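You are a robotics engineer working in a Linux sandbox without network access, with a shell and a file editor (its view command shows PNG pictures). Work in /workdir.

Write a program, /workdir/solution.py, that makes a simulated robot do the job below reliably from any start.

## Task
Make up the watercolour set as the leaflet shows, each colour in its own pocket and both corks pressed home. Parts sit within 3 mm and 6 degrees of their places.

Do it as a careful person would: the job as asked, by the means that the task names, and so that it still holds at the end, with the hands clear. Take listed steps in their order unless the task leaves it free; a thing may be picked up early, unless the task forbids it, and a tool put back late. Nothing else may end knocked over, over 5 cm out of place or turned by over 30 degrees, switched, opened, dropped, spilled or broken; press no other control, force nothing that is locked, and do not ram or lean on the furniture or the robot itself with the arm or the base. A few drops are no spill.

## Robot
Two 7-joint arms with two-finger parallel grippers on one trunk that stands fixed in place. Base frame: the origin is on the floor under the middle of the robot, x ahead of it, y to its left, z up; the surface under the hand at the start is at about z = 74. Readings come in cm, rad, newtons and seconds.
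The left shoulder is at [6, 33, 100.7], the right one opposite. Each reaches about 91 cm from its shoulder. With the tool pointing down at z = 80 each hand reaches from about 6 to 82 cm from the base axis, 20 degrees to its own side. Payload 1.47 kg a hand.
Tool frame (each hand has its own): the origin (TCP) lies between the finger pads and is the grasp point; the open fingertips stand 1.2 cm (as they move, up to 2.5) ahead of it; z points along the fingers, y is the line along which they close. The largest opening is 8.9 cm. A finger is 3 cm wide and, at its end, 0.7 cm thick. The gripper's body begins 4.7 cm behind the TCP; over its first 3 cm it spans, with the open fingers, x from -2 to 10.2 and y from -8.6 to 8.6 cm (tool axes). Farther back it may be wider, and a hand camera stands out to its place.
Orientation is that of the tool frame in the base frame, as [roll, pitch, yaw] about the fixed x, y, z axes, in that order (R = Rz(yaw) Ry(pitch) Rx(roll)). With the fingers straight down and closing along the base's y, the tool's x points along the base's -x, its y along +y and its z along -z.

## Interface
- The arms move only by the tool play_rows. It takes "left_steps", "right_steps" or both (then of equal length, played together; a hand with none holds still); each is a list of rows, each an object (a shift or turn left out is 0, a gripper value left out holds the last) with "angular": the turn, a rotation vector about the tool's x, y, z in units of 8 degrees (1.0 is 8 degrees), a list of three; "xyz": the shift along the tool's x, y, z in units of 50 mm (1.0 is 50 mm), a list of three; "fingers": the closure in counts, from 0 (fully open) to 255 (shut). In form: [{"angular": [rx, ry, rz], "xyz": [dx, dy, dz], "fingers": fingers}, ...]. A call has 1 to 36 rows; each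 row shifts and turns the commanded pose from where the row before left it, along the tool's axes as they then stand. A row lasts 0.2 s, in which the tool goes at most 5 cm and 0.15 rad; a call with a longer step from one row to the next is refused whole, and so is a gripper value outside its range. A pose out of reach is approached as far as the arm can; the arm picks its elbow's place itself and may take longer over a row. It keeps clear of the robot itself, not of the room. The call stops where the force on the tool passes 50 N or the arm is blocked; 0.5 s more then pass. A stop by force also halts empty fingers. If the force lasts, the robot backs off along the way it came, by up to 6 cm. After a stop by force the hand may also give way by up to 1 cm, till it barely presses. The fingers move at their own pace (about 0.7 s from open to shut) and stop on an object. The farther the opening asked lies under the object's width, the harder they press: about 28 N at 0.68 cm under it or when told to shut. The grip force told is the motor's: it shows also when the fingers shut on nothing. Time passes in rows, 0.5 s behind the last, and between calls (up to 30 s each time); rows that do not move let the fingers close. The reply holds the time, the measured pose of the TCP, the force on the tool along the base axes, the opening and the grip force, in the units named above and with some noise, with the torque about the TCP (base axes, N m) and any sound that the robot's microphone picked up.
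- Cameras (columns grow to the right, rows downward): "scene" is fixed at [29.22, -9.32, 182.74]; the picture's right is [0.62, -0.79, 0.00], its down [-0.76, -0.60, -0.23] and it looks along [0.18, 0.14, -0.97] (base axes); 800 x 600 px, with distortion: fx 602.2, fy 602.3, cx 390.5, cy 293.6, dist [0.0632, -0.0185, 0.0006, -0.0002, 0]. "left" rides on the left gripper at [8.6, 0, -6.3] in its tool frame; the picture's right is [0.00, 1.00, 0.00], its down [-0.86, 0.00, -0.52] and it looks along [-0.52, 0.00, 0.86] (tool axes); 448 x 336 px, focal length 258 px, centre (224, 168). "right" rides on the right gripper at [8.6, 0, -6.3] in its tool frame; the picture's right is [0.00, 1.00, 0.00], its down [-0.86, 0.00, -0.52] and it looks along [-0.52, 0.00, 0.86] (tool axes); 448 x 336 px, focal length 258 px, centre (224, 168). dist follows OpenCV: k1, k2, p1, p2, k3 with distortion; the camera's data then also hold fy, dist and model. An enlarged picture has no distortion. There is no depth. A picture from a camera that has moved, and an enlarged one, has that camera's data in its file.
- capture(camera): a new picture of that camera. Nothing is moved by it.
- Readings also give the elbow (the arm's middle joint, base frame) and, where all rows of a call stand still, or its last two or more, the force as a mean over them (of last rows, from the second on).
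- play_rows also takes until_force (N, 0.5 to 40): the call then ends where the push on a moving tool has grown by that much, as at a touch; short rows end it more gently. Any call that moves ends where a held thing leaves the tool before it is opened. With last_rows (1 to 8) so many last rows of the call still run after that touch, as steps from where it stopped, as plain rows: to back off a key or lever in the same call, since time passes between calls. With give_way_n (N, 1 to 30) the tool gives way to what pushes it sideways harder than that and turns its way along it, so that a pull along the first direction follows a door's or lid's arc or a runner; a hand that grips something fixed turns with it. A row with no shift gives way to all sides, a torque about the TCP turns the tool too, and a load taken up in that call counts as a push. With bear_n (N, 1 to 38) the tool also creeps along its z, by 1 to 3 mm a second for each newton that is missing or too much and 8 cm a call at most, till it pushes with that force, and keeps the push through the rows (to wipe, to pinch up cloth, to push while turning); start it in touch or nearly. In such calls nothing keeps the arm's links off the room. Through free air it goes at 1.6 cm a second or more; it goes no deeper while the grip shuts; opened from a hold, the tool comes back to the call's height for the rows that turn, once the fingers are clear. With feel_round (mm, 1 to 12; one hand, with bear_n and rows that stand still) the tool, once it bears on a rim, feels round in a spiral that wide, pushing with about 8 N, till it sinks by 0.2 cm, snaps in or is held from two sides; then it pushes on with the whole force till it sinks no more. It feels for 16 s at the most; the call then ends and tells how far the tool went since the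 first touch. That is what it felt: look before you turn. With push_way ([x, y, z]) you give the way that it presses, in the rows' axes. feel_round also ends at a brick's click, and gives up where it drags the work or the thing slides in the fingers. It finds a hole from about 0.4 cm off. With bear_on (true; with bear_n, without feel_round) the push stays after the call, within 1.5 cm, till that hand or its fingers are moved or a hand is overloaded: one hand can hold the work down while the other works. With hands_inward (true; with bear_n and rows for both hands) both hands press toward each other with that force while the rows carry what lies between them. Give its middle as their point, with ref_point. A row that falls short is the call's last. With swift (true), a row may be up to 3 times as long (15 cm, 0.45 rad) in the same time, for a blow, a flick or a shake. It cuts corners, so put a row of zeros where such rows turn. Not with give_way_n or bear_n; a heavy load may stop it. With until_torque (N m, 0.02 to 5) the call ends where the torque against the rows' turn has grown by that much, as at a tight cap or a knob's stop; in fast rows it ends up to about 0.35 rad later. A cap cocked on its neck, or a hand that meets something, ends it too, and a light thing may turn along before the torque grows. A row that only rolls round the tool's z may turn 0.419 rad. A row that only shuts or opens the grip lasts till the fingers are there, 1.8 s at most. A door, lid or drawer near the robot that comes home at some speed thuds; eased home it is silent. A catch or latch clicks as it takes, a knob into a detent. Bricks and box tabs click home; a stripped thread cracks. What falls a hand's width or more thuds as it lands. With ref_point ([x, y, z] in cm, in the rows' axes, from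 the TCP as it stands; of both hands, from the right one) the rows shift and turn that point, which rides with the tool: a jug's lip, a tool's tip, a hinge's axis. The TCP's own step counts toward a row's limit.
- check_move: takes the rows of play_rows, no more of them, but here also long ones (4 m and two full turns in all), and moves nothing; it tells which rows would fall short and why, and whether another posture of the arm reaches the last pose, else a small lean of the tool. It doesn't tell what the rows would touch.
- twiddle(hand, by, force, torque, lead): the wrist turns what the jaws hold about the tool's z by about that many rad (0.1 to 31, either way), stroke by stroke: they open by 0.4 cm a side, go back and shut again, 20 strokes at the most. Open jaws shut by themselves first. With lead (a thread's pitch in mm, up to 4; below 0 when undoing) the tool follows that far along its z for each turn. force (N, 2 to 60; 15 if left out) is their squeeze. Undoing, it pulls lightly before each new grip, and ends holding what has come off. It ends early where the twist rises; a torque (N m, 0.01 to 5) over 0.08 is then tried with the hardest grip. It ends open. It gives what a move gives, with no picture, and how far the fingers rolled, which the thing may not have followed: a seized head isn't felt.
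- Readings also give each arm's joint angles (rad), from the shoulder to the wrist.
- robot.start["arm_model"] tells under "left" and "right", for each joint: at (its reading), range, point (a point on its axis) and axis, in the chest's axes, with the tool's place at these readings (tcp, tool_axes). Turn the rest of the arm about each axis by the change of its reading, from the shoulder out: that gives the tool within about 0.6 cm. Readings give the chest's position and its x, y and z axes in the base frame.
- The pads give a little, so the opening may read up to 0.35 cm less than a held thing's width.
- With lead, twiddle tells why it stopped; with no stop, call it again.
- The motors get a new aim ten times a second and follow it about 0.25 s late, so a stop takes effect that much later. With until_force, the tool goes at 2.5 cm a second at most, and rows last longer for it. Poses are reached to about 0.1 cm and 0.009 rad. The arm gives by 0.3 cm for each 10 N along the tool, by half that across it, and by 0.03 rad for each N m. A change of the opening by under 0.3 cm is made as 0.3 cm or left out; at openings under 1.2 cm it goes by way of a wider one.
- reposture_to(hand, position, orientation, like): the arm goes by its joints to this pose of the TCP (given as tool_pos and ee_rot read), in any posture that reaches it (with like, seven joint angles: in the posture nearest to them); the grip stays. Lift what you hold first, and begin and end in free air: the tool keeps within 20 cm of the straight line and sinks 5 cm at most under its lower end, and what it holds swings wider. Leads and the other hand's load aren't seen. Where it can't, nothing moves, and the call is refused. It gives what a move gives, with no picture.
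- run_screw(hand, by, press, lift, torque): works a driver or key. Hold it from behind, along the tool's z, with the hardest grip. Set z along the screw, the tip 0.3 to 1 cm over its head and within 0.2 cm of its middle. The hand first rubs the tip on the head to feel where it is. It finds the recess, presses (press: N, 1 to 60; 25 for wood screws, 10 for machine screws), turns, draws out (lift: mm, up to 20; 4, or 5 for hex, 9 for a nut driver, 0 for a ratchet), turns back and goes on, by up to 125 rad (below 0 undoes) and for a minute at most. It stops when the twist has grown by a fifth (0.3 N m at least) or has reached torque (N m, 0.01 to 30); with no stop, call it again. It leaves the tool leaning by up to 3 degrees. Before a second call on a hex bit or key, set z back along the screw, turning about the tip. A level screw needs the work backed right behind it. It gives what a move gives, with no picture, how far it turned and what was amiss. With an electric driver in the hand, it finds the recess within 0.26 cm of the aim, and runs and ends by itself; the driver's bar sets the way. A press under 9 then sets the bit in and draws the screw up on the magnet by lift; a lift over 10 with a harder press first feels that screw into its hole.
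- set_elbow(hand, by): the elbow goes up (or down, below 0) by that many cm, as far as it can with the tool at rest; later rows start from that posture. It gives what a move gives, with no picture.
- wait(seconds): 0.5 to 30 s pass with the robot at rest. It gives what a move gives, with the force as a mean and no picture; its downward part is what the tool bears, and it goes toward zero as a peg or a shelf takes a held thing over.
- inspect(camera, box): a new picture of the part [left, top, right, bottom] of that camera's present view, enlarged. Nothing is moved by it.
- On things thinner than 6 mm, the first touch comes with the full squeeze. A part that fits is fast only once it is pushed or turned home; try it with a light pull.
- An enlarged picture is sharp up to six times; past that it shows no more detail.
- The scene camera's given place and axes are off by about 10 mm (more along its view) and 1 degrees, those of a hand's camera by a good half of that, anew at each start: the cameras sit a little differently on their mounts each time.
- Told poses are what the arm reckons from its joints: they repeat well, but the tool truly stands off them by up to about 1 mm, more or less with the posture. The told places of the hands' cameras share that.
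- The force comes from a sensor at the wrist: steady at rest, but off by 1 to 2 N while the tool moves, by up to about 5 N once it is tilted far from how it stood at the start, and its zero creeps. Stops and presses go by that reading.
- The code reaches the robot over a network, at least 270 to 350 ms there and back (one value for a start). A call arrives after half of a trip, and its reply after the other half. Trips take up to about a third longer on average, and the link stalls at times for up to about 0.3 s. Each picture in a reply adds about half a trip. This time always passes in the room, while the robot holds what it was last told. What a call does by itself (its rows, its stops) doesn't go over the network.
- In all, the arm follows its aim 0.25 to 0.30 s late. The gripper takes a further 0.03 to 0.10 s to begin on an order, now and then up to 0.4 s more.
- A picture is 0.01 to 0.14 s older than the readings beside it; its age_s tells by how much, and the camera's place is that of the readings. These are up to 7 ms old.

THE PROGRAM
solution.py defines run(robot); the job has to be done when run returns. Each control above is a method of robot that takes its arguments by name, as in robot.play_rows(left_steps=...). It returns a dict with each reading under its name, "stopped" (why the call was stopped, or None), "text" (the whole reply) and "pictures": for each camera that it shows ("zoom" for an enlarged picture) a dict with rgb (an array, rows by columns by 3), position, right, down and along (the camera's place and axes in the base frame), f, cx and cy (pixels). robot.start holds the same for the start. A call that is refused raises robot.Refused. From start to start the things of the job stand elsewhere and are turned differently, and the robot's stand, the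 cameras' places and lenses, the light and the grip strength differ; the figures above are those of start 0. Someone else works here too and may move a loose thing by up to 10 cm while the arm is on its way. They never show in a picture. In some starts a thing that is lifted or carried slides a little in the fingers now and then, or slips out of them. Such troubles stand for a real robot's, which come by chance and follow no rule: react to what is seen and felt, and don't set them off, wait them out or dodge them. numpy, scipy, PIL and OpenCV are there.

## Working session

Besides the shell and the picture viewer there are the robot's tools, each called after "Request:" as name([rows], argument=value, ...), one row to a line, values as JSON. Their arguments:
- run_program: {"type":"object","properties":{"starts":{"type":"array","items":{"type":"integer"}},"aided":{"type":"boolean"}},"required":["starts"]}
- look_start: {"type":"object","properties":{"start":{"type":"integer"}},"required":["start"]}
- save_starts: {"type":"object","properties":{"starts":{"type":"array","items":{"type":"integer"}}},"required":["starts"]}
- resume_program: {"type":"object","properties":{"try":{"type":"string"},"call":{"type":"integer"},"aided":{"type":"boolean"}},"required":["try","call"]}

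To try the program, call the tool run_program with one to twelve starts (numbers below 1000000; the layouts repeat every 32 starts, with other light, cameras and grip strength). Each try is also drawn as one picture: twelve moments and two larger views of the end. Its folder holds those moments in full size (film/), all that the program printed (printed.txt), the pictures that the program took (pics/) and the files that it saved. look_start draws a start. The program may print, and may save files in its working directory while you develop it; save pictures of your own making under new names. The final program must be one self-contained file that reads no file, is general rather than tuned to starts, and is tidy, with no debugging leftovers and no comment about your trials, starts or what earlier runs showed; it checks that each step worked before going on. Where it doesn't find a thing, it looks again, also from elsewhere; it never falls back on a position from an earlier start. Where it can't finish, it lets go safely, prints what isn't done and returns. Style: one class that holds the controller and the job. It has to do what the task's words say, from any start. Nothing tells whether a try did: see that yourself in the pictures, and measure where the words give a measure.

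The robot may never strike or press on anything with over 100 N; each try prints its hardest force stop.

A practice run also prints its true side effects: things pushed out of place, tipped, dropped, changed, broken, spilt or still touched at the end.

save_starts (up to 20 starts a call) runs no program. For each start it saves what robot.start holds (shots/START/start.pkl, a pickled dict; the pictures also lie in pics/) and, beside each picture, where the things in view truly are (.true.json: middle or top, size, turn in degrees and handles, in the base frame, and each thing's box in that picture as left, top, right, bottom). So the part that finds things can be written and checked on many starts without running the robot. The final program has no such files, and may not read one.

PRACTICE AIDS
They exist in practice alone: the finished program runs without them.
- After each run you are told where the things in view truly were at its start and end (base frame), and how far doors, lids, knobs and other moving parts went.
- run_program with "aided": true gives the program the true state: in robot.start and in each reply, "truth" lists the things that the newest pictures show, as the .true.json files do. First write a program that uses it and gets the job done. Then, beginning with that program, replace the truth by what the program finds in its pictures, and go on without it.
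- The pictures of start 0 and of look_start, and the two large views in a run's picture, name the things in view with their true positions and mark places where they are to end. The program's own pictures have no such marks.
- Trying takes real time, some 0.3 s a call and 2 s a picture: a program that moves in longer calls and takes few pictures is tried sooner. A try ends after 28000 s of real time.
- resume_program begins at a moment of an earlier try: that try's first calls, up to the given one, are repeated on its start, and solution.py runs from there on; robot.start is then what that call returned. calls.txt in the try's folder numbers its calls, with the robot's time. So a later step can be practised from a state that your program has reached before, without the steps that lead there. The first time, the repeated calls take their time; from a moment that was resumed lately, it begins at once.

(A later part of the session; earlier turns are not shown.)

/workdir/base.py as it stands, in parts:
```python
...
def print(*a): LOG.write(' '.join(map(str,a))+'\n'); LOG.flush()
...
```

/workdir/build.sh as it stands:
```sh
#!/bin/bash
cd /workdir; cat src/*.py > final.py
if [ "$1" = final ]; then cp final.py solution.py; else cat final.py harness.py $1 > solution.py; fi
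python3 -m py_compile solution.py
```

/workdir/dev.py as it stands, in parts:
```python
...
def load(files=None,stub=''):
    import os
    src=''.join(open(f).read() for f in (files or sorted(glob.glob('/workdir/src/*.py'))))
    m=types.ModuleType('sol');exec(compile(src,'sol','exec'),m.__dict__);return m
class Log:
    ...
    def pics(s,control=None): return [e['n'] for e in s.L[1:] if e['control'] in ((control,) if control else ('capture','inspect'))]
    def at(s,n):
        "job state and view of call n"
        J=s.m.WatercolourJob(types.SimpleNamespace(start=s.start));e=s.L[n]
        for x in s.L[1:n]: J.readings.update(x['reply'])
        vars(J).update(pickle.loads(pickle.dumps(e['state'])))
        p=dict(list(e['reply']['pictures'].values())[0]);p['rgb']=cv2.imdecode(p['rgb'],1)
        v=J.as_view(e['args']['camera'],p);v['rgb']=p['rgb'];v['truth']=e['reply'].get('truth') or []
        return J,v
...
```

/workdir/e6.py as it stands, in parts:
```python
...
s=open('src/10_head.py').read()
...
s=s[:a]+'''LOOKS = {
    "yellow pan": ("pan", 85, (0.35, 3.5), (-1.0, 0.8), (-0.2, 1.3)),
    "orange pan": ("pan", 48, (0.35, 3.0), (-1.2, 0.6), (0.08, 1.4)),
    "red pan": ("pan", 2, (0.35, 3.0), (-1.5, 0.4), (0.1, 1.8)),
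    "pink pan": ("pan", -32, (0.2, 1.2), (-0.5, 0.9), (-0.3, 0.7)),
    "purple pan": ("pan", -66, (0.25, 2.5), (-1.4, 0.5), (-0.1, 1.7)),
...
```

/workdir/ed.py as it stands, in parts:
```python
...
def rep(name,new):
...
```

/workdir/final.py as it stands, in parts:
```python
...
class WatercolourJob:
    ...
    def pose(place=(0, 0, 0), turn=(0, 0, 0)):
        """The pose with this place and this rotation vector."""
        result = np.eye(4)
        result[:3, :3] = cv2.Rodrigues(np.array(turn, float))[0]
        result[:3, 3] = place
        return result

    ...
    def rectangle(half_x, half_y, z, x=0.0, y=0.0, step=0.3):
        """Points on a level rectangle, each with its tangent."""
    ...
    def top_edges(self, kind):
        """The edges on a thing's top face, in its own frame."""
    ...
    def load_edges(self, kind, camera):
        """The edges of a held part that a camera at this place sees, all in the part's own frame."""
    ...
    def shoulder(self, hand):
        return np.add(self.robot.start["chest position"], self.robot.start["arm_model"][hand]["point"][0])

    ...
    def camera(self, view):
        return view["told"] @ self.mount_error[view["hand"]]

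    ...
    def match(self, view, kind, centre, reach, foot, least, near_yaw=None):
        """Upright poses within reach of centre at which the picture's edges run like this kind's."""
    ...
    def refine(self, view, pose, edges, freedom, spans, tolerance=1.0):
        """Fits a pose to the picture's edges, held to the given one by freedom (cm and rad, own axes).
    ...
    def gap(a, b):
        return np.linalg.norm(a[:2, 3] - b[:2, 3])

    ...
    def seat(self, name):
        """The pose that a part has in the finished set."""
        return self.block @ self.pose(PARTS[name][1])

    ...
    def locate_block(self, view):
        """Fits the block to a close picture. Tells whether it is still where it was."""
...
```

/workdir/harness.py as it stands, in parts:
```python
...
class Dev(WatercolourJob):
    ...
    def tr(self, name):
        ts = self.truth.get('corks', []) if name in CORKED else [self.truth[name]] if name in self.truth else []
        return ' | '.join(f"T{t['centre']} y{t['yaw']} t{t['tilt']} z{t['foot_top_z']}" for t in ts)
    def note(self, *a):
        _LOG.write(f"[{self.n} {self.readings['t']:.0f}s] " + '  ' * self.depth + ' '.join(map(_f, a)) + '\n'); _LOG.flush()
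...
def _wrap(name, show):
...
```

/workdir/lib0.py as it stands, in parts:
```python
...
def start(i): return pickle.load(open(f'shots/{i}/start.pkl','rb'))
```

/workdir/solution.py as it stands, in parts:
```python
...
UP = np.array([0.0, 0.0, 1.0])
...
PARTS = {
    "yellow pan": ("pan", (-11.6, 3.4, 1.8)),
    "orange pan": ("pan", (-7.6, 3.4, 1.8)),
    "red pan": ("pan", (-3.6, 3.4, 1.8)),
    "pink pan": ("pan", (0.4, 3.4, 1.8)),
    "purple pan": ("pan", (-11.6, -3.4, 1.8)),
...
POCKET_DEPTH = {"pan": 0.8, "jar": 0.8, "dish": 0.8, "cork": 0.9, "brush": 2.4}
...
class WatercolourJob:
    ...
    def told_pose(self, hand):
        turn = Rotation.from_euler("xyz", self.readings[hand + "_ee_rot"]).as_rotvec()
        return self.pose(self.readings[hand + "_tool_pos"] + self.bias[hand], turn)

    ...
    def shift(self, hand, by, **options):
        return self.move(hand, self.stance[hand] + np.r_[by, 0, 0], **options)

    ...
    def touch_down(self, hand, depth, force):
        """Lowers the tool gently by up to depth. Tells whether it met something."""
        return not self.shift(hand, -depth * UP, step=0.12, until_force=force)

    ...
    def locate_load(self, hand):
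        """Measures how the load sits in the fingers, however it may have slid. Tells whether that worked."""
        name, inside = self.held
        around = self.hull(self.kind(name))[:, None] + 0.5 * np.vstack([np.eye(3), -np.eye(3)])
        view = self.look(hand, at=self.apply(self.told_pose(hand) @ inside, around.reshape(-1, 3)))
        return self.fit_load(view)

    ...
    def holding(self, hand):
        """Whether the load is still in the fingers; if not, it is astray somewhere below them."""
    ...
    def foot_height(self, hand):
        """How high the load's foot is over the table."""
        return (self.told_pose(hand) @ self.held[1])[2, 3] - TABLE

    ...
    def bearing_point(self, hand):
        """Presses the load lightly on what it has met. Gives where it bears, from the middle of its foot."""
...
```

```bash
cd /workdir && cat > t72.py <<'E'
from dev import *
import re,sys,os
from multiprocessing import Pool
m=load()
def one(run):
    try: G=Log(run,m)
    except Exception as e: return []
    out=[];L=open(f'runs/{run}/out.txt').read().split('\n');take=None
    for i,l in enumerate(L):
        r=re.match(r'\[(\d+) .*take (\w+ \w+|\w+) True',l)
        if r: take=int(r[1])
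        r=re.match(r'\[(\d+) .*lower_in (\w+ \w+|\w+) True (\S+)',l)
        if not r: continue
        n=int(r[1]);name=r[2];kind=name.split()[-1]
        if kind in('brush','cork'): continue
        e=G.L[n];h='left' if 'left_steps' in e['args'] else 'right'
        g=G.L[take-1]['reply'];p=e['reply'];hover=G.L[n-1]['reply']
        out.append((run,name,float(r[3]),round(p[h+'_tool_pos'][2]-g[h+'_tool_pos'][2]-1.8,2),np.array(p[h+'_contact_force']),np.array(p[h+'_moment']),p[h+'_grasp_force'],np.array(p[h+'_tool_pos'])-hover[h+'_tool_pos'],np.degrees(np.array(p[h+'_ee_rot'])[1]-g[h+'_ee_rot'][1]).round(1)))
    return out
runs=sorted(os.path.basename(os.path.dirname(f)) for f in glob.glob('runs/0[23]*/log.pkl') if f[5:8]>='027')
with Pool(2) as p: R=sum(p.map(one,runs),[])
a=np.array([r[2:4] for r in R]);print(np.percentile(a,[0,1,10,50,90,99,100],axis=0).T)
for r in sorted(R,key=lambda r:-r[2])[:24]: print(*r)
print();[print(*r) for r in R[:12]]
E
python3 t72.py
```

```text
[[-0.16 -0.13 -0.09 -0.01  0.06  0.21  0.3 ]
 [-0.12 -0.09 -0.03  0.    0.05  0.4   0.74]]
029_start135 green pan 0.3 0.07 [-0.3 -0.6  0.7] [ 0.07 -0.02  0.  ] 27.4 [ 0.06 -0.07 -0.28] 0.2
029_start135 purple pan 0.28 0.12 [-0.5 -0.4  0.8] [ 0.07 -0.02  0.02] 27.2 [ 0.   -0.03 -0.98] 0.0
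027_start1015 green pan 0.25 -0.01 [-0.6 -0.3  1.6] [0.   0.01 0.02] 24.8 [ 0.06 -0.02 -1.08] 0.1
029_start130 pink pan 0.25 0.45 [ 0.  -0.2  0.9] [0.07 0.14 0.01] 28.1 [ 0.06  0.02 -0.8 ] -0.3
032_start221 blue pan 0.25 0.3 [-0.5  0.2  1.2] [ 0.01  0.04 -0.01] 19.4 [-0.03 -0.05 -0.86] 0.1
029_start135 dish 0.2 0.27 [-0.3 -0.4  0.4] [0.02 0.06 0.  ] 26.8 [-0.11 -0.03 -0.97] -0.8
029_start154 dish 0.19 0.15 [-0.3  0.3  0.8] [-0.07  0.03  0.01] 27.1 [-0.03  0.02 -0.89] -0.1
029_start138 pink pan 0.17 0.24 [-0.6 -0.4  0.7] [0.06 0.01 0.02] 22.0 [ 0.02  0.05 -1.08] -0.2
029_start135 blue pan 0.15 0.03 [-1.1 -0.4  1.1] [ 0.04 -0.03  0.02] 27.4 [-0.01  0.02 -1.21] 0.2
028_start126 yellow pan 0.14 0.02 [-0.3 -0.1  1.1] [0.02 0.03 0.04] 27.7 [ 0.1   0.01 -1.03] 0.2
032_start301 dish 0.14 0.28 [ 0.  -0.1  1. ] [-0.08  0.11 -0.02] 22.1 [-0.02  0.01 -0.92] -0.4
028_start126 blue pan 0.13 0.04 [0.2 0.2 0.8] [-0.09  0.01  0.  ] 27.7 [ 0.08  0.04 -1.12] -0.2
029_start138 orange pan 0.13 -0.0 [-0.5 -0.6  0.6] [ 0.03  0.03 -0.01] 22.0 [-0.02  0.06 -1.1 ] 0.1
029_start140 pink pan 0.13 0.33 [-0.1  0.1  0.8] [-0.07 -0.03  0.  ] 27.0 [ 0.02 -0.09 -1.03] -5.6
028_start126 green pan 0.11 -0.02 [-0.1 -1.2  1. ] [-0.01  0.03  0.01] 27.1 [ 0.01 -0.04 -1.07] 0.8
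028_start126 black pan 0.11 0.01 [ 0.6 -0.3  1. ] [-0.02  0.09  0.  ] 27.1 [-0.01  0.   -1.15] 0.6
029_start137 blue pan 0.11 -0.01 [-0.1  0.6  1.8] [-0.15  0.09  0.02] 27.2 [ 0.    0.02 -1.15] 0.1
029_start138 red pan 0.11 -0.04 [-0.3 -0.2  0.5] [0.04 0.   0.  ] 22.4 [ 0.02  0.05 -1.08] -0.2
032_start222 orange pan 0.11 -0.0 [0.  0.2 0.3] [0.   0.02 0.  ] 27.7 [ 0.07  0.08 -1.08] 0.3
027_start1015 dish 0.1 0.01 [-0.4 -0.2  1.2] [ 0.01 -0.01  0.  ] 21.9 [ 0.03  0.02 -1.16] 0.1
028_start107 blue pan 0.1 0.06 [-0.3 -0.3  0.5] [-0.01 -0.1   0.  ] 22.1 [ 0.09  0.04 -1.11] 2.3
028_start126 purple pan 0.1 0.01 [ 0.2 -0.5  0.6] [0.01 0.   0.  ] 28.0 [ 0.11  0.   -1.17] 0.2
028_start126 teal jar 0.1 -0.0 [0.5 0.5 0.2] [-0.09  0.01 -0.01] 27.5 [-0.01 -0.05 -1.11] -0.2
028_start126 grey jar 0.1 0.02 [ 0.3  0.3 -0.1] [-0.05  0.03  0.01] 27.7 [ 0.08 -0.03 -1.09] -0.2

027_start1002 yellow pan 0.01 0.01 [0.3 0.3 1.1] [-0.03  0.05  0.  ] 22.6 [ 0.08  0.03 -1.13] -0.2
027_start1002 orange pan 0.01 0.01 [0.  0.  1.5] [-0.03  0.03  0.  ] 22.5 [ 0.07  0.02 -1.14] -0.3
027_start1002 red pan 0.06 0.06 [0.4 0.6 1. ] [0.   0.07 0.02] 21.9 [ 0.05  0.06 -1.09] -4.1
027_start1002 pink pan 0.01 0.01 [-0.2 -0.3  1.6] [0.05 0.02 0.01] 21.8 [ 0.05  0.05 -1.21] 0.0
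027_start1002 purple pan -0.13 -0.06 [0.4 1.1 0.8] [-0.03  0.09  0.01] 22.3 [ 0.07  0.03 -1.23] 0.2
027_start1002 blue pan -0.13 -0.03 [-0.6  0.1  0.4] [ 0.03 -0.1   0.  ] 21.7 [ 0.06 -0.03 -1.2 ] 0.2
027_start1002 green pan -0.1 -0.0 [-0.3  0.5  1.2] [ 0.07 -0.01 -0.01] 22.2 [ 0.06  0.   -1.17] -0.3
027_start1002 black pan -0.1 -0.0 [-0.4 -0.3  0.6] [ 0.06 -0.05  0.  ] 22.6 [ 0.06  0.   -1.09] 0.0
027_start1002 teal jar -0.02 -0.02 [ 0.1 -0.3  0.8] [-0.03 -0.03  0.  ] 22.1 [ 0.09  0.01 -1.13] -0.4
027_start1002 grey jar -0.05 -0.02 [ 0.3 -0.1  0.6] [ 0.05 -0.01  0.  ] 21.8 [ 0.07  0.   -1.15] -0.2
027_start1002 dish -0.07 0.36 [-0.1 -0.1  0.8] [-0.02  0.02  0.  ] 22.3 [ 0.04 -0.11 -1.21] -1.7
027_start1008 yellow pan 0.03 0.58 [-0.3 -0.2  0.6] [0.02 0.06 0.01] 27.7 [ 0.02  0.01 -1.08] 0.0
```

```bash
cd /workdir && cat ed.py && python3 - <<'E'
from ed import *
rep('lower_in','''    def lean_of_load(self, hand):
        """The way in which the load's top has tipped in the fingers since it was measured; its length is the angle."""
        before = self.held
        self.locate_load(hand)
        after, self.held = self.held, before
        return self.told_pose(hand)[:3, :3] @ (after[1] - before[1])[:3, 2] * (1, 1, 0)

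    def lower_in(self, name, hand):
        """Lowers the load into its seat, easing it off any edge that it meets; else lifts it out again.

        Tells whether it got down.
        """
        kind, floor = self.kind(name), PARTS[name][1][2]
        slack = {"cork": 0.45, "brush": 0.7}
        for _ in range(5):
            self.touch_down(hand, self.foot_height(hand) - floor + 1.5, 12)
            short = self.foot_height(hand) - floor
            if not self.holding(hand) or short > POCKET_DEPTH[kind] + 0.4:
                break
            if short < slack.get(kind, 0.12):
                return True
            if kind not in slack and np.linalg.norm(lean := self.lean_of_load(hand)) > 0.06:
                ease = 1.5 * lean       # one side is in the pocket, the other on its rim
            elif short < 0.3:
                return True
            else:
                bearing = self.bearing_point(hand)
                ease = -(0.16 if kind == "brush" else 0.1) * bearing / max(np.linalg.norm(bearing), 0.3)
            self.shift(hand, 0.25 * UP)
            self.shift(hand, ease)
        self.shift(hand, (POCKET_DEPTH[kind] + 2) * UP, step=1.0)
        return False
''')
E
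cat > cock.py <<'E'

_crng = None; _cocked = set()
_lower_in = Dev.lower_in
def _lower(self, name, hand):
    global _crng
    if _crng is None: _crng = np.random.default_rng(int(abs(self.robot.start['left_tool_pos'][0] * 1000 + self.robot.start['pictures']['scene']['position'][0] * 100)))
    if self.kind(name) in ('pan', 'jar', 'dish') and name not in _cocked:
        _cocked.add(name); h = self.stance[hand][3]
        d = _crng.choice([-1, 1]) * _crng.uniform(0.14, 0.3)
        self.shift(hand, 0.3 * UP); self.shift(hand, np.array([d * np.cos(h), d * np.sin(h), -0.3])); self.note('OFFSET', name, d, self.readings[hand + '_grasp_force'], 'heading', np.array([np.cos(h), np.sin(h)]))
    return _lower_in(self, name, hand)
Dev.lower_in = _lower
_wrap('touch_down', lambda s, r, h, d, f: ('short', s.foot_height(h) - PARTS[s.held[0]][1][2], s.tr(s.held[0])) if s.held and f == 12 else None)
_wrap('lean_of_load', lambda s, r, h: (np.degrees(r),))
E
./build.sh cock.py && grep -n "lean_of_load" solution.py | head
```

```text
def sub(f,a,b,n=1):
    import glob
    f=glob.glob(f'/workdir/src/{f}*.py')[0] if not f.endswith('.py') else f
    s=open(f).read(); assert s.count(a)>=1,(f,a); assert s.count(a)==n,(f,a,s.count(a)); open(f,'w').write(s.replace(a,b))
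def rep(name,new):
    "replace a method by name"
    import glob,re
    for f in glob.glob('/workdir/src/*.py'):
        s=open(f).read()
        m=re.search(r'(    @staticmethod\n)?    def '+name+r'\(.*?(?=\n    (def |@|# ---)|\Z)',s,re.S)
        if m:
            t=s[:m.start()]+(new.strip('\n')+'\n' if new else '')+s[m.end()+(0 if new else 1):]
            open(f,'w').write(t);return
    raise KeyError(name)
1695:    def lean_of_load(self, hand):
1716:            if kind not in slack and np.linalg.norm(lean := self.lean_of_load(hand)) > 0.06:
2013:_wrap('lean_of_load', lambda s, r, h: (np.degrees(r),))
```

Request:
run_program(starts=[412,221,1080,135], aided=true)

```text
start 412: the program ran to its end; ended at 592 s after 321 calls; force stops 0; side effects: none; picture: runs/035_start412/film.png
truly, at the start (base frame, cm): beech paint block middle [60.0, -1.4, 76.1], turned -87.0 degrees; yellow paint pan middle [78.4, 14.1, 74.9], turned 171.0 degrees; orange paint pan middle [61.2, 38.8, 74.9], turned 146.0 degrees; red paint pan middle [47.4, 20.4, 74.9], turned -69.0 degrees; pink paint pan middle [48.2, 50.5, 74.9], turned 125.0 degrees; purple paint pan middle [71.8, -5.1, 74.9], turned -126.0 degrees; blue paint pan middle [53.4, 39.2, 74.9], turned 74.0 degrees; green paint pan middle [41.4, 21.1, 74.9], turned 4.0 degrees; black paint pan middle [61.5, 17.8, 74.9], turned -130.0 degrees; teal water jar middle [67.1, -27.1, 76.0], turned -156.0 degrees; grey water jar middle [42.6, 2.5, 76.0], turned 119.0 degrees; mixing dish middle [46.4, -5.8, 74.9], turned 44.0 degrees; wash brush middle [73.7, -16.5, 80.9], turned -60.0 degrees; cork stopper middle [41.7, -34.7, 75.0], turned 43.0 degrees; cork stopper middle [65.2, -36.9, 75.0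], turned 170.0 degrees; drilled brush block middle [73.7, -16.5, 75.5], turned -60.0 degrees
truly, at the end (base frame, cm): beech paint block middle [60.3, -1.2, 76.1], turned -86.0 degrees; yellow paint pan middle [62.9, 10.6, 76.7], turned 94.0 degrees; orange paint pan middle [63.2, 6.6, 76.7], turned 94.0 degrees; red paint pan middle [63.4, 2.6, 76.7], turned -87.0 degrees; pink paint pan middle [63.7, -1.3, 76.7], turned 94.0 degrees; purple paint pan middle [56.1, 10.1, 77.1], turned -86.0 degrees; blue paint pan middle [56.4, 6.1, 76.7], turned -86.0 degrees; green paint pan middle [56.7, 2.1, 76.7], turned -86.0 degrees; black paint pan middle [56.9, -1.8, 76.7], turned 94.0 degrees; teal water jar middle [64.3, -6.5, 77.8], turned -110.0 degrees; grey water jar middle [64.7, -12.5, 77.8], turned 125.0 degrees; mixing dish middle [57.2, -7.9, 76.7], turned 66.0 degrees; wash brush middle [57.6, -13.8, 82.1], turned -53.0 degrees; cork stopper middle [64.7, -12.5, 80.0], turned 49.0 degrees; cork stopper middle [64.3, -6.5, 80.0], turned -163.0 degrees
The set is made up.

start 221: the program ran to its end; ended at 722 s after 374 calls; force stops 0; side effects: none; picture: runs/035_start221/film.png
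truly, at the start (base frame, cm): beech paint block middle [63.9, 0.8, 76.1], turned -87.0 degrees; yellow paint pan middle [62.4, 31.5, 74.9], turned -130.0 degrees; orange paint pan middle [62.2, 48.8, 74.9], turned -106.0 degrees; red paint pan middle [71.3, 29.0, 74.9], turned 34.0 degrees; pink paint pan middle [54.3, 32.3, 74.9], turned 17.0 degrees; purple paint pan middle [45.7, 2.3, 74.9], turned 117.0 degrees; blue paint pan middle [51.1, -6.2, 74.9], turned -107.0 degrees; green paint pan middle [51.0, 22.7, 74.9], turned -130.0 degrees; black paint pan middle [58.1, 25.3, 74.9], turned -130.0 degrees; teal water jar middle [49.1, 14.8, 76.0], turned 172.0 degrees; grey water jar middle [76.6, -2.1, 76.0], turned -43.0 degrees; mixing dish middle [65.8, -43.3, 74.9], turned -149.0 degrees; wash brush middle [60.6, -29.6, 80.9], turned -110.0 degrees; cork stopper middle [55.0, -22.0, 75.0], turned 76.0 degrees; cork stopper middle [51.6, -14.1, 75.0], turned 93.0 degrees; drilled brush block middle [60.6, -29.6, 75.5], turned -110.0 degrees
truly, at the end (base frame, cm): beech paint block middle [63.9, 0.8, 76.1], turned -87.0 degrees; yellow paint pan middle [66.7, 12.6, 76.7], turned -87.0 degrees; orange paint pan middle [67.0, 8.5, 76.7], turned 93.0 degrees; red paint pan middle [67.1, 4.5, 76.7], turned -87.0 degrees; pink paint pan middle [67.3, 0.5, 76.7], turned -87.0 degrees; purple paint pan middle [60.0, 12.3, 76.7], turned 93.0 degrees; blue paint pan middle [60.2, 8.3, 76.7], turned -87.0 degrees; green paint pan middle [60.4, 4.2, 76.7], turned -87.0 degrees; black paint pan middle [60.6, 0.2, 76.7], turned 93.0 degrees; teal water jar middle [67.9, -4.6, 77.8], turned 134.0 degrees; grey water jar middle [68.2, -10.6, 77.8], turned -18.0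 degrees; mixing dish middle [60.7, -5.8, 76.7], turned -83.0 degrees; wash brush middle [60.9, -11.7, 82.1], turned -93.0 degrees; cork stopper middle [68.2, -10.6, 80.0], turned 69.0 degrees; cork stopper middle [67.9, -4.6, 80.0], turned 92.0 degrees; drilled brush block middle [60.6, -29.6, 75.5], turned -110.0 degrees
The set is made up.

start 1080: the program ran to its end; ended at 729 s after 402 calls; force stops 0; side effects: none; picture: runs/035_start1080/film.png
truly, at the start (base frame, cm): beech paint block middle [57.0, -15.7, 76.1], turned 11.0 degrees; yellow paint pan middle [62.6, 8.9, 74.9], turned 127.0 degrees; orange paint pan middle [51.2, 17.0, 74.9], turned 54.0 degrees; red paint pan middle [60.9, 16.6, 74.9], turned 16.0 degrees; pink paint pan middle [55.8, 32.6, 74.9], turned -32.0 degrees; purple paint pan middle [64.2, -0.4, 74.9], turned 48.0 degrees; blue paint pan middle [52.6, 3.7, 74.9], turned 7.0 degrees; green paint pan middle [69.6, 22.1, 74.9], turned 78.0 degrees; black paint pan middle [50.7, 30.6, 74.9], turned -2.0 degrees; teal water jar middle [77.4, -26.9, 76.0], turned -30.0 degrees; grey water jar middle [69.0, -42.0, 76.0], turned 6.0 degrees; mixing dish middle [60.0, -45.9, 74.9], turned 47.0 degrees; wash brush middle [60.5, -31.1, 80.9], turned -99.0 degrees; cork stopper middle [49.5, -32.0, 75.0], turned 74.0 degrees; cork stopper middle [80.7, -37.5, 75.0], turned -164.0 degrees; drilled brush block middle [60.5, -31.1, 75.5], turned -99.0 degrees
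truly, at the end (base frame, cm): beech paint block middle [57.1, -15.7, 76.1], turned 11.0 degrees; yellow paint pan middle [45.0, -14.6, 76.7], turned 11.0 degrees; orange paint pan middle [49.0, -13.8, 76.7], turned 12.0 degrees; red paint pan middle [53.0, -13.0, 76.7], turned 11.0 degrees; pink paint pan middle [56.9, -12.2, 76.7], turned 11.0 degrees; purple paint pan middle [46.4, -21.3, 76.7], turned 11.0 degrees; blue paint pan middle [50.4, -20.5, 76.7], turned 11.0 degrees; green paint pan middle [54.3, -19.7, 76.7], turned 11.0 degrees; black paint pan middle [58.1, -18.9, 76.7], turned 11.0 degrees; teal water jar middle [62.0, -11.0, 77.8], turned -15.0 degrees; grey water jar middle [67.8, -9.8, 77.8], turned 35.0 degrees; mixing dish middle [64.1, -17.9, 76.7], turned 28.0 degrees; wash brush middle [70.0, -16.7, 82.1], turned -87.0 degrees; cork stopper middle [62.0, -11.0, 80.0], turned 124.0 degrees; cork stopper middle [67.8, -9.8, 80.0], turned -140.0 degrees; drilled brush block middle [60.5, -31.1, 75.5], turned -99.0 degrees
The set is made up.

start 135: the program ran to its end; ended at 901 s after 490 calls; force stops 0; side effects: none; picture: runs/035_start135/film.png
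truly, at the start (base frame, cm): beech paint block middle [57.5, -7.2, 76.1], turned 87.0 degrees; yellow paint pan middle [75.5, 13.8, 74.9], turned 29.0 degrees; orange paint pan middle [38.3, 2.8, 74.9], turned -28.0 degrees; red paint pan middle [63.4, 30.6, 74.9], turned 175.0 degrees; pink paint pan middle [40.9, 15.4, 74.9], turned -169.0 degrees; purple paint pan middle [47.4, 16.5, 74.9], turned -72.0 degrees; blue paint pan middle [44.2, -3.0, 74.9], turned -5.0 degrees; green paint pan middle [53.7, 24.8, 74.9], turned 86.0 degrees; black paint pan middle [57.6, 17.2, 74.9], turned -1.0 degrees; teal water jar middle [70.8, -12.7, 76.0], turned 96.0 degrees; grey water jar middle [37.9, -33.4, 76.0], turned -24.0 degrees; mixing dish middle [63.5, -48.3, 74.9], turned -100.0 degrees; wash brush middle [58.0, -33.2, 80.9], turned -75.0 degrees; cork stopper middle [47.8, -27.3, 75.0], turned 61.0 degrees; cork stopper middle [72.4, -34.4, 75.0], turned 116.0 degrees; drilled brush block middle [58.0, -33.2, 75.5], turned -75.0 degrees
truly, at the end (base frame, cm): beech paint block middle [57.6, -7.3, 76.1], turned 87.0 degrees; yellow paint pan middle [53.6, -18.7, 76.7], turned 87.0 degrees; orange paint pan middle [53.7, -14.6, 76.7], turned -93.0 degrees; red paint pan middle [54.0, -10.7, 76.7], turned 87.0 degrees; pink paint pan middle [54.2, -6.7, 76.7], turned 86.0 degrees; purple paint pan middle [60.3, -19.1, 76.7], turned -94.0 degrees; blue paint pan middle [60.5, -15.0, 76.7], turned 87.0 degrees; green paint pan middle [60.7, -11.1, 76.7], turned 87.0 degrees; black paint pan middle [60.9, -7.1, 76.7], turned -93.0 degrees; teal water jar middle [54.3, -1.4, 77.8], turned 125.0 degrees; grey water jar middle [54.7, 4.6, 77.8], turned 30.0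 degrees; mixing dish middle [61.5, -1.1, 76.7], turned -39.0 degrees; wash brush middle [61.9, 4.9, 82.1], turned -41.0 degrees; cork stopper middle [54.7, 4.6, 80.0], turned 91.0 degrees; cork stopper middle [54.3, -1.4, 80.0], turned 150.0 degrees; drilled brush block middle [57.9, -33.2, 75.5], turned -75.0 degrees
The set is made up.
```

```bash
cd /workdir && for r in 412 221 1080 135; do echo == $r; grep -E "OFFSET|touch_down|lean_of|bearing|lower_in|is_seated|unseat|put_aside|LOST|search_block" runs/035_start$r/out.txt | grep -v -E "cork|brush" | sed -E 's/^\[([0-9]+) [0-9]+s\] +/\1 /; s/T\[[^]]*\] y[-0-9.]+ //; s/touch_down short/td/; s/lean_of_load/lean/; s/bearing_point/bear/; s/lower_in [a-z ]+/=> /; s/heading/h/; s/ z\[[^]]*\]//; s/ +/ /g' | awk '/OFFSET/{printf "\n%s |",$0;next}{$1="";printf "%s |",$0}'; echo; done
```

```text
== 412

56 OFFSET yellow pan -0.20 19.60 h [ 0.05 -1. ] | td -0.08 t0 | => True -0.08 |
72 OFFSET orange pan -0.28 21.80 h [ 0.06 -1. ] | td 0.67 t1 | lean [ 0.07 -0.5 -0. ] | bear [ 0.6 0.42 -0. ] | td -0.08 t0 | => True -0.08 |
94 OFFSET red pan -0.25 22.00 h [ 0.05 -1. ] | td -0.10 t0 | => True -0.10 |
110 OFFSET pink pan -0.25 22.40 h [ 0.05 -1. ] | td -0.10 t0 | => True -0.10 |
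126 OFFSET purple pan -0.25 19.50 h [1. 0.05] | td 0.10 t13 | => True 0.10 |
142 OFFSET blue pan 0.14 22.00 h [ 0.06 -1. ] | td -0.11 t0 | => True -0.11 |
158 OFFSET green pan 0.18 22.00 h [ 0.06 -1. ] | td 0.53 t0 | lean [-0.06 2.38 -0. ] | bear [-0.25 -1.84 0. ] | td -0.10 t0 | => True -0.10 |
180 OFFSET black pan -0.16 22.00 h [ 0.06 -1. ] | td -0.09 t0 | => True -0.09 |
197 OFFSET teal jar -0.26 18.50 h [0.58 0.81] | td 0.42 t8 | lean [ 4.85 6.46 -0. ] | td 0.15 t8 | lean [ 4.41 5.92 -0. ] | td 0.18 t9 | lean [ 4.3 5.8 -0. ] | td 0.19 t9 | lean [ 5.05 6.72 -0. ] | td 0.18 t9 | lean [ 5.01 6.74 -0. ] | => False 3.18 | td 0.57 t1 | lean [-0.23 -0.42 -0. ] | bear [ 2.6 1.12 -0. ] | td 0.01 t0 | => True 0.01 |
244 OFFSET grey jar -0.15 17.00 h [0.65 0.76] | td -0.00 t0 | => True -0.00 | td 0.18 t0 | T[64.3, -6.5, 80.1] y-163.0 t0 z[79.0, 81.2] | td 0.17 t0 | T[64.3, -6.5, 80.0] y-163.0 t0 z[78.9, 81.0] |
298 OFFSET dish -0.20 16.40 h [0.56 0.83] | td -0.04 t0 | => True -0.04 | td -0.09 t1 |
== 221

56 OFFSET yellow pan -0.22 19.00 h [1. 0.06] | td 0.01 t0 | => True 0.01 |
72 OFFSET orange pan 0.25 19.70 h [ 0.06 -1. ] | td 0.75 t0 | lean [ 0.04 -0.73 -0. ] | bear [-0.6 -0.98 0. ] | td 0.59 t0 | lean [ 0.09 -0.88 -0. ] | bear [ 0.78 -0.75 0. ] | td -0.04 t0 | => True -0.04 |
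100 OFFSET red pan 0.15 19.90 h [ 0.04 -1. ] | td 0.64 t0 | lean [ 0.02 -0.59 -0. ] | bear [ 0.19 -0.83 0. ] | td -0.02 t0 | => True -0.02 |
122 OFFSET pink pan 0.20 19.70 h [ 0.05 -1. ] | td 0.65 t0 | lean [-0. -0.28 -0. ] | bear [ 0.61 -0.58 0. ] | td -0.00 t0 | => True -0.00 | holding LOST 3.40 |
164 OFFSET purple pan 0.14 17.00 h [1. 0.05] | td 0.66 t3 | lean [ 0.27 -0.07 -0. ] | bear [ 1.94 -0.55 0. ] | td 0.63 t3 | lean [ 0.27 -0.07 0. ] | bear [ 1.86 0.05 -0. ] | td 0.10 t2 | => True 0.10 |
192 OFFSET blue pan 0.21 19.20 h [-0.04 1. ] | td 0.64 t0 | lean [-0.07 0.11 -0. ] | bear [-0.34 0.8 0. ] | td 0.12 t0 | => True 0.12 |
214 OFFSET green pan -0.21 19.00 h [-0.05 1. ] | td 0.16 t0 | lean [0.02 0.07 0. ] | => True 0.16 |
234 OFFSET black pan 0.15 20.20 h [ 0.04 -1. ] | td 0.59 t0 | lean [-0.12 2.06 -0. ] | bear [ 0.04 -0.54 0. ] | td -0.03 t0 | => True -0.03 |
256 OFFSET teal jar 0.23 16.20 h [ 0.48 -0.88] | td 0.61 t0 | lean [-0.15 0.06 -0. ] | bear [ 1.16 -1.71 0. ] | td 0.51 t0 | lean [-0.31 0.32 -0. ] | bear [ 0.11 -0.67 0. ] | td -0.03 t0 | => True -0.03 |
285 OFFSET grey jar 0.21 16.60 h [0.65 0.76] | td 0.63 t5 | lean [-2.8 -3.44 -0. ] | td 0.55 t7 | lean [-3.97 -4.84 -0. ] | td 0.01 t0 | => True 0.01 | td 0.22 t0 | T[67.9, -4.6, 80.1] y92.0 t0 z[79.0, 81.1] | td 0.19 t1 | T[67.8, -4.6, 80.0] y92.0 t0 z[78.9, 81.0] |
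347 OFFSET dish -0.27 18.80 h [0.55 0.83] | td 0.35 t7 | lean [ 4.17 6.28 -0. ] | td 0.04 t0 | => True 0.04 | td 0.06 t1 |
== 1080

56 OFFSET yellow pan -0.26 21.60 h [ 0.2 -0.98] | td -0.06 t0 | => True -0.06 |
76 OFFSET orange pan 0.21 21.80 h [0.98 0.19] | td 0.80 t0 | lean [-0.06 0.01 0. ] | bear [ 1.67 -0.21 0. ] | td 0.66 t0 | lean [-2.7 -0.53 -0. ] | bear [ 1.39 -0.08 0. ] | td 0.07 t0 | => True 0.07 |
104 OFFSET red pan 0.25 22.20 h [0.98 0.19] | td 0.84 t0 | lean [-0.11 -0.04 -0. ] | bear [ 1.55 -0.2 0. ] | td 0.74 t0 | lean [ 0.02 -0. -0. ] | bear [ 1.3 0.43 -0. ] | td 0.05 t0 | => True 0.05 |
135 OFFSET pink pan 0.29 22.40 h [0.98 0.2 ] | td 0.69 t0 | lean [ 0.05 -0.02 0. ] | bear [ 1.12 1.04 -0. ] | td 0.71 t0 | lean [ 0.09 -0.04 0. ] | bear [ 0.65 -0.42 0. ] | td -0.09 t0 | => True -0.09 |
163 OFFSET purple pan 0.24 21.90 h [ 0.2 -0.98] | td 0.61 t0 | lean [ 0. 0.03 -0. ] | bear [ 1.34 -2.32 0. ] | td -0.09 t0 | => True -0.09 |
185 OFFSET blue pan 0.19 21.70 h [0.98 0.21] | td 0.47 t0 | lean [ 1.04 0.25 -0. ] | bear [-0.45 0.57 0. ] | td 0.70 t0 | lean [-0.19 0.02 -0. ] | bear [-0.39 -0.03 0. ] | td 0.71 t1 | lean [-0.19 0.02 -0. ] | bear [ 1.54 1.55 -0. ] | td 0.71 t1 | lean [-0.22 -0.06 -0. ] | bear [-0.5 -0.71 0. ] | td 0.70 t1 | lean [-0.18 -0.03 -0. ] | bear [ 1.78 0.45 -0. ] | => False 3.82 | td -0.07 t0 | => True -0.07 |
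236 OFFSET green pan 0.16 21.60 h [0.98 0.21] | td -0.04 t0 | => True -0.04 |
252 OFFSET black pan -0.25 22.20 h [0.98 0.2 ] | td 0.66 t3 | lean [ 0.02 -0.02 0. ] | bear [-0.14 -0.69 0. ] | td 0.59 t5 | lean [ 5.02 0.98 -0. ] | td 0.37 t11 | lean [10.46 2.06 -0. ] | td 0.00 t11 | => True 0.00 |
285 OFFSET teal jar 0.29 22.10 h [0.93 0.37] | td 0.64 t2 | lean [-1.45 -0.41 -0. ] | bear [ 1.93 1.19 -0. ] | td 0.45 t5 | lean [-4.96 -1.78 -0. ] | td 0.35 t6 | lean [-5.99 -2.2 -0. ] | td -0.15 t0 | => True -0.15 |
315 OFFSET grey jar -0.15 16.50 h [0.94 0.35] | td -0.04 t0 | => True -0.04 | td 0.14 t1 | T[80.7, -37.5, 75.0] y-164.0 t0 z[74.0, 76.1] | td 0.16 t0 | T[67.8, -9.8, 80.1] y-140.0 t1 z[79.0, 81.2] |
369 OFFSET dish 0.19 21.90 h [ 0.86 -0.51] | td 0.32 t9 | lean [-7.98 4.61 -0. ] | td 0.19 t8 | lean [-6.41 3.45 -0. ] | td -0.16 t0 | => True -0.16 | td -0.01 t1 | is_seated purple pan False |
== 135

76 OFFSET yellow pan 0.17 28.00 h [ 1. -0.05] | td -0.06 t0 | => True -0.06 | holding LOST 4.40 |
109 OFFSET orange pan 0.28 27.60 h [-0.06 -1. ] | td 0.72 t0 | lean [-0.05 0. 0. ] | bear [-1.47 -0.7 0. ] | td 0.62 t0 | lean [-0.05 -0.1 0. ] | bear [-0.23 0.49 0. ] | td 0.68 t0 | lean [-0.04 0.03 0. ] | bear [-2.62 -2.1 0. ] | td 0.64 t0 | lean [-0.05 -0.01 0. ] | bear [ 0.04 0.4 -0. ] | td 0.70 t1 | lean [-0.05 0.02 0. ] | bear [-1.79 -0.48 0. ] | => False 3.78 | td -0.04 t0 | => True -0.04 |
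160 OFFSET red pan 0.26 27.60 h [-0.05 -1. ] | td 0.74 t1 | lean [-0.04 -0. 0. ] | bear [-1.41 -2.49 0. ] | td 0.54 t0 | lean [-0.01 -0.2 0. ] | bear [ 0.27 0.36 -0. ] | td 0.58 t0 | lean [-0.01 -0.23 -0. ] | bear [-0.89 -1.17 0. ] | td 0.55 t0 | lean [ 0. -0.21 0. ] | bear [-1.02 -0.88 0. ] | td 0.56 t0 | lean [ 0.01 -0.19 -0. ] | bear [ 0.23 -0.3 0. ] | => False 3.60 | td -0.03 t0 | => True -0.03 |
211 OFFSET pink pan 0.20 27.50 h [-0.07 -1. ] | td 0.53 t0 | lean [ 0.01 -0.08 -0. ] | bear [-1.1 -0.02 0. ] | td 0.54 t0 | lean [ 0.05 -0.07 -0. ] | bear [-0.75 -0.8 0. ] | td 0.56 t0 | lean [ 0.05 -0.06 0. ] | bear [ 0.63 -0.02 0. ] | td 0.51 t1 | lean [ 0.06 -0.09 0. ] | bear [ 0.82 -0.52 0. ] | td -0.08 t1 | => True -0.08 |
254 OFFSET purple pan 0.21 27.50 h [ 1. -0.06] | td 0.78 t0 | lean [ 0.05 -0.04 -0. ] | bear [ 2.09 0.87 -0. ] | td 0.67 t0 | lean [-2.12 0.13 -0. ] | bear [ 2.49 0.91 -0. ] | td 0.14 t0 | lean [-0.01 -0.04 -0. ] | => True 0.14 |
283 OFFSET blue pan 0.16 27.40 h [0.05 1. ] | td 0.76 t0 | lean [ 0.02 0.49 -0. ] | bear [ 1.15 0.05 -0. ] | td 0.14 t0 | lean [-0. 0.06 -0. ] | => True 0.14 |
306 OFFSET green pan -0.17 27.20 h [0.05 1. ] | td 0.82 t0 | lean [-0.2 -3.29 -0. ] | bear [ 0.66 0.57 -0. ] | td 0.98 t0 | lean [-0.19 -3.24 -0. ] | bear [ 0.39 -1.09 0. ] | td 0.24 t0 | lean [0. 0.63 0. ] | => True 0.24 |
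338 OFFSET black pan 0.18 26.80 h [-0.05 -1. ] | td 0.59 t0 | lean [ 0.05 -0.21 -0. ] | bear [-0.43 -1.55 0. ] | td 0.45 t0 | lean [ 0.19 2.3 -0. ] | bear [ 0.07 0.06 -0. ] | td 0.51 t0 | lean [ 0.18 2.3 -0. ] | bear [ 1.43 -0.11 0. ] | td -0.08 t0 | => True -0.08 |
373 OFFSET teal jar 0.15 24.10 h [0.67 0.75] | td 0.57 t3 | lean [-2.03 -1.85 -0. ] | bear [ 1.71 -0.28 0. ] | td 0.51 t4 | lean [-2.77 -2.79 -0. ] | td 0.39 t5 | lean [-3.12 -3.15 -0. ] | td -0.08 t0 | => True -0.08 |
403 OFFSET grey jar -0.25 27.50 h [0.61 0.8 ] | td -0.07 t0 | => True -0.07 | td 0.10 t0 | T[54.3, -1.5, 80.1] y151.0 t1 z[79.0, 81.2] | td 0.09 t1 | T[54.3, -1.4, 80.0] y150.0 t0 z[78.9, 81.0] |
457 OFFSET dish 0.17 27.00 h [0.71 0.71] | td 0.29 t8 | lean [-4.99 -5.54 -0. ] | td 0.23 t8 | lean [-5.38 -6.03 -0. ] | td -0.14 t0 | => True -0.14 | td -0.16 t1 | is_seated orange pan False | is_seated yellow pan False |
```

```bash
cd /workdir && cat > t73.py <<'E'
from dev import *
import re,sys,os
from multiprocessing import Pool
m=load()
def one(run):
    try: G=Log(run,m)
    except Exception as e: return []
    out=[];L=open(f'runs/{run}/out.txt').read().split('\n')
    for i,l in enumerate(L):
        r=re.match(r'\[(\d+) .*locate_load True',l)
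        if not r: continue
        n=int(r[1])+1
        if n+2>=len(G.L) or 'until_force' not in G.L[n+2]['args'] or G.L[n+1]['control']!='play_rows': continue
        J,v=G.at(n);h=v['hand'];name=J.held[0]
        # replay of look's corrections
        J.bias[h]=J.bias[h]+0.3*(v['tool']-J.told_pose(h))[:3,3]
        off0=(v['tool']-J.command[h])[:3,3];off=off0-0.6*np.clip(off0,-.08,.08);C=J.pose(off)@J.command[h]
        for row in G.L[n+1]['args'][h+'_steps']: C=C@J.pose(np.array(row['xyz'])*5,np.radians(np.array(row['angular'])*8))
        a,b=(np.array(G.L[n+k]['reply'][h+'_tool_pos'])+J.bias[h] for k in (1,2))
        prev=np.array(G.L[n-2]['reply'][h+'_tool_pos'])+J.bias[h]
        head=np.arctan2(C[0,1],-C[1,1]);rad=C[:2,3]-J.shoulder(h)[:2]
        from scipy.spatial.transform import Rotation as Ro
        rots=[Ro.from_matrix(Ro.from_euler('xyz',G.L[n+k]['reply'][h+'_ee_rot']).as_matrix()@C[:3,:3].T).as_rotvec() for k in (1,2)]
        r0=Ro.from_matrix(v['tool'][:3,:3]@J.command[h][:3,:3].T).as_rotvec()
        out.append(dict(run=run,n=n,hand=h,kind=J.kind(name),off0=off0,hover=a-C[:3,3],touch=b-C[:3,3],prev=prev-v['tool'][:3,3],head=head,rad=rad,rot=rots,r0=r0,bias=J.bias[h],F=np.array(G.L[n+2]['reply'][h+'_contact_force'])))
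    return out
runs=sorted(os.path.basename(os.path.dirname(f)) for f in glob.glob('runs/0[23]*/log.pkl') if sys.argv[1]<=f[5:8]<=sys.argv[2])
with Pool(2) as p: R=sum(p.map(one,runs),[])
pickle.dump(R,open('/tmp/t73.pkl','wb'))
np.set_printoptions(precision=3)
for h in('left','right'):
  for ks in(('pan',),('jar','dish'),('cork',),('brush',)):
    A=[r for r in R if r['hand']==h and r['kind'] in ks]
    if not A: continue
    print(h,ks,len(A),*[f"{k} {np.mean([r[k][:2] for r in A],0)}±{np.std([r[k][:2] for r in A],0)}" for k in('off0','hover','touch')],'rot',np.mean([r['rot'][1] for r in A],0),np.mean([r['r0'] for r in A],0))
for key in('off0','hover','touch'):
    X=[];Y=[]
    for r in R:
        u=r['rad']/np.linalg.norm(r['rad']);s=1 if r['hand']=='left' else -1;hd=np.array([np.cos(r['head']),np.sin(r['head'])])
        X+=list(np.c_[u,u*(np.linalg.norm(r['rad'])-60)/10,s*u[::-1]*(-1,1),hd,(1,0),r['off0'][:2]*(key!='off0')]);Y+=list(r[key][:2])
    X,Y=np.array(X),np.array(Y);c=np.linalg.lstsq(X,Y,rcond=None)[0];print(key,c,'rms',np.sqrt((Y**2).mean()),'->',(Y-X@c).std())
E
python3 t73.py 027 032
```

```text
left ('pan',) 252 off0 [-0.024 -0.001]±[0.059 0.044] hover [0.    0.002]±[0.044 0.043] touch [ 0.031 -0.016]±[0.034 0.029] rot [-0.001 -0.001 -0.001] [ 0.    -0.001 -0.   ]
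left ('jar', 'dish') 12 off0 [-0.011 -0.017]±[0.049 0.026] hover [ 0.001 -0.   ]±[0.048 0.051] touch [ 0.035 -0.008]±[0.027 0.026] rot [-0.002 -0.001 -0.001] [-0.001 -0.    -0.001]
left ('cork',) 1 off0 [-0.061  0.117]±[0. 0.] hover [-0.022  0.022]±[0. 0.] touch [ 0.048 -0.038]±[0. 0.] rot [-0.007 -0.003 -0.002] [-0.007 -0.003 -0.002]
right ('pan',) 92 off0 [-0.005 -0.003]±[0.048 0.046] hover [-0.01 -0.  ]±[0.04  0.044] touch [0.031 0.018]±[0.032 0.038] rot [ 0. -0.  0.] [-0. -0. -0.]
right ('jar', 'dish') 117 off0 [-0.03   0.015]±[0.057 0.04 ] hover [-0.009  0.007]±[0.045 0.037] touch [0.018 0.012]±[0.036 0.036] rot [-0.001 -0.     0.001] [-0.001 -0.     0.   ]
right ('cork',) 85 off0 [-0.01   0.006]±[0.056 0.037] hover [-0.006  0.009]±[0.035 0.043] touch [0.085 0.038]±[0.044 0.034] rot [ 0.    -0.002  0.001] [-0.001  0.     0.001]
right ('brush',) 42 off0 [-0.02  -0.009]±[0.067 0.031] hover [0.001 0.008]±[0.046 0.038] touch [0.046 0.024]±[0.056 0.029] rot [-0.001 -0.     0.   ] [-0.     0.001  0.001]
off0 [-0.025 -0.004 -0.011  0.012  0.001  0.   ] rms 0.052566720767713696 -> 0.05020638247936473
hover [-0.007  0.004 -0.008 -0.004  0.011  0.219] rms 0.042674063765001324 -> 0.04098833842919067
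touch [ 0.007  0.006 -0.011  0.011  0.031  0.137] rms 0.04847131388510931 -> 0.03681016478021713
```

```bash
cd /workdir && cat > t74.py <<'E'
from dev import *
import re,sys,os
from multiprocessing import Pool
m=load()
def one(run):
    try: G=Log(run,m)
    except Exception as e: return []
    out=[];L=open(f'runs/{run}/out.txt').read().split('\n');jobs=[]
    for i,l in enumerate(L):
        r=re.match(r'\[(\d+) .*lower_in (\w+ \w+|\w+) True (\S+)',l)
        if r: jobs.append((next(e['n'] for e in G.L[int(r[1]):] if e['control']=='capture'),[r[2]],'after'))
    jobs+=[(k,[n for n in m.PARTS if 'pan' in n or n=='dish'],'review') for k in G.pics('capture') if k>jobs[-1][0]]
    for k,names,tag in jobs:
      J,v=G.at(k);J.locate_block(v)
      for name in names:
        kind=J.kind(name)
        if name not in J.placed or kind in('brush','cork'): continue
        pose=J.seat(name);cam=(np.linalg.inv(pose)@J.camera(v))[:3,3]
        e=J.load_edges(kind,cam);e=e[e[:,2]>=m.POCKET_DEPTH[kind]];yaw=0.05 if kind=='pan' else 0.001
        f0,s0,_=J.refine(v,pose,e,(0.3,0.3,0.001,0.001,0.001,yaw),(4,3,2))
        o=dict(run=run,n=k,name=name,kind=kind,tag=tag,s0=s0,g0=J.gap(f0,pose),ok=s0>.42 and J.gap(f0,pose)<.25)
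        for key,ee,p0,sp in(('all',e,f0,(3,2)),('top',J.top_edges(kind) if kind!='pan' else J.rectangle(1.1,1.6,1.8,step=.2),f0,(3,2))):
            f,s,_=J.refine(v,p0,ee,(0.3,0.3,0.05,0.1,0.1,yaw),sp);o[key]=np.degrees(np.arccos(f[2,2]));o[key+'s']=s
        out.append(o)
    return out
if __name__=='__main__':
  runs=sorted(os.path.basename(os.path.dirname(f)) for f in glob.glob('runs/0[23]*/log.pkl') if f[5:8]>='027')
  with Pool(2) as p: R=sum(p.map(one,runs),[])
  bad=lambda r:r['run']=='035_start412' and r['name']=='purple pan'
  for k in ('pan','jar','dish'):
   for tag in('after','review'):
    A=[r for r in R if r['kind']==k and r['tag']==tag and r['ok'] and not bad(r)]
    if A: print(k,tag,len(A),*[f"{key} {np.percentile([r[key] for r in A],[50,90,99,100])}" for key in('all','top')],'s0',np.percentile([r['s0'] for r in A],[0,1,5,50]),'g0',np.percentile([r['g0'] for r in A],[50,95,99,100]))
  for r in R:
    if bad(r): print(r)
E
python3 t74.py
```

```text
pan after 375 all [0.86 2.03 3.49 6.83] top [ 1.39  7.5   9.31 10.68] s0 [0.54 0.71 0.8  0.96] g0 [0.06 0.12 0.15 0.17]
pan review 631 all [ 2.08  8.37 11.36 11.91] top [ 4.35  9.88 12.55 13.92] s0 [0.42 0.52 0.59 0.81] g0 [0.08 0.19 0.23 0.24]
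jar after 94 all [0.54 1.04 1.63 1.72] top [0.54 1.03 1.53 2.23] s0 [0.68 0.74 0.78 0.87] g0 [0.06 0.12 0.13 0.16]
dish after 47 all [0.41 0.67 1.27 1.51] top [0.17 0.41 1.53 1.63] s0 [0.58 0.61 0.84 0.98] g0 [0.04 0.1  0.19 0.22]
dish review 86 all [0.56 1.26 1.66 1.88] top [0.3  0.79 1.13 1.34] s0 [0.59 0.73 0.88 1.  ] g0 [0.05 0.08 0.1  0.1 ]
{'run': '035_start412', 'n': 130, 'name': 'purple pan', 'kind': 'pan', 'tag': 'after', 's0': np.float64(0.63), 'g0': np.float64(0.08939951885374206), 'ok': np.True_, 'all': np.float64(5.37822917184121), 'alls': np.float64(0.74), 'top': np.float64(7.404272189683439), 'tops': np.float64(0.7962962962962963)}
{'run': '035_start412', 'n': 318, 'name': 'purple pan', 'kind': 'pan', 'tag': 'review', 's0': np.float64(0.55), 'g0': np.float64(0.10390772024508489), 'ok': np.True_, 'all': np.float64(8.318003363465383), 'alls': np.float64(0.696969696969697), 'top': np.float64(3.090743339919513), 'tops': np.float64(0.6521739130434783)}
```

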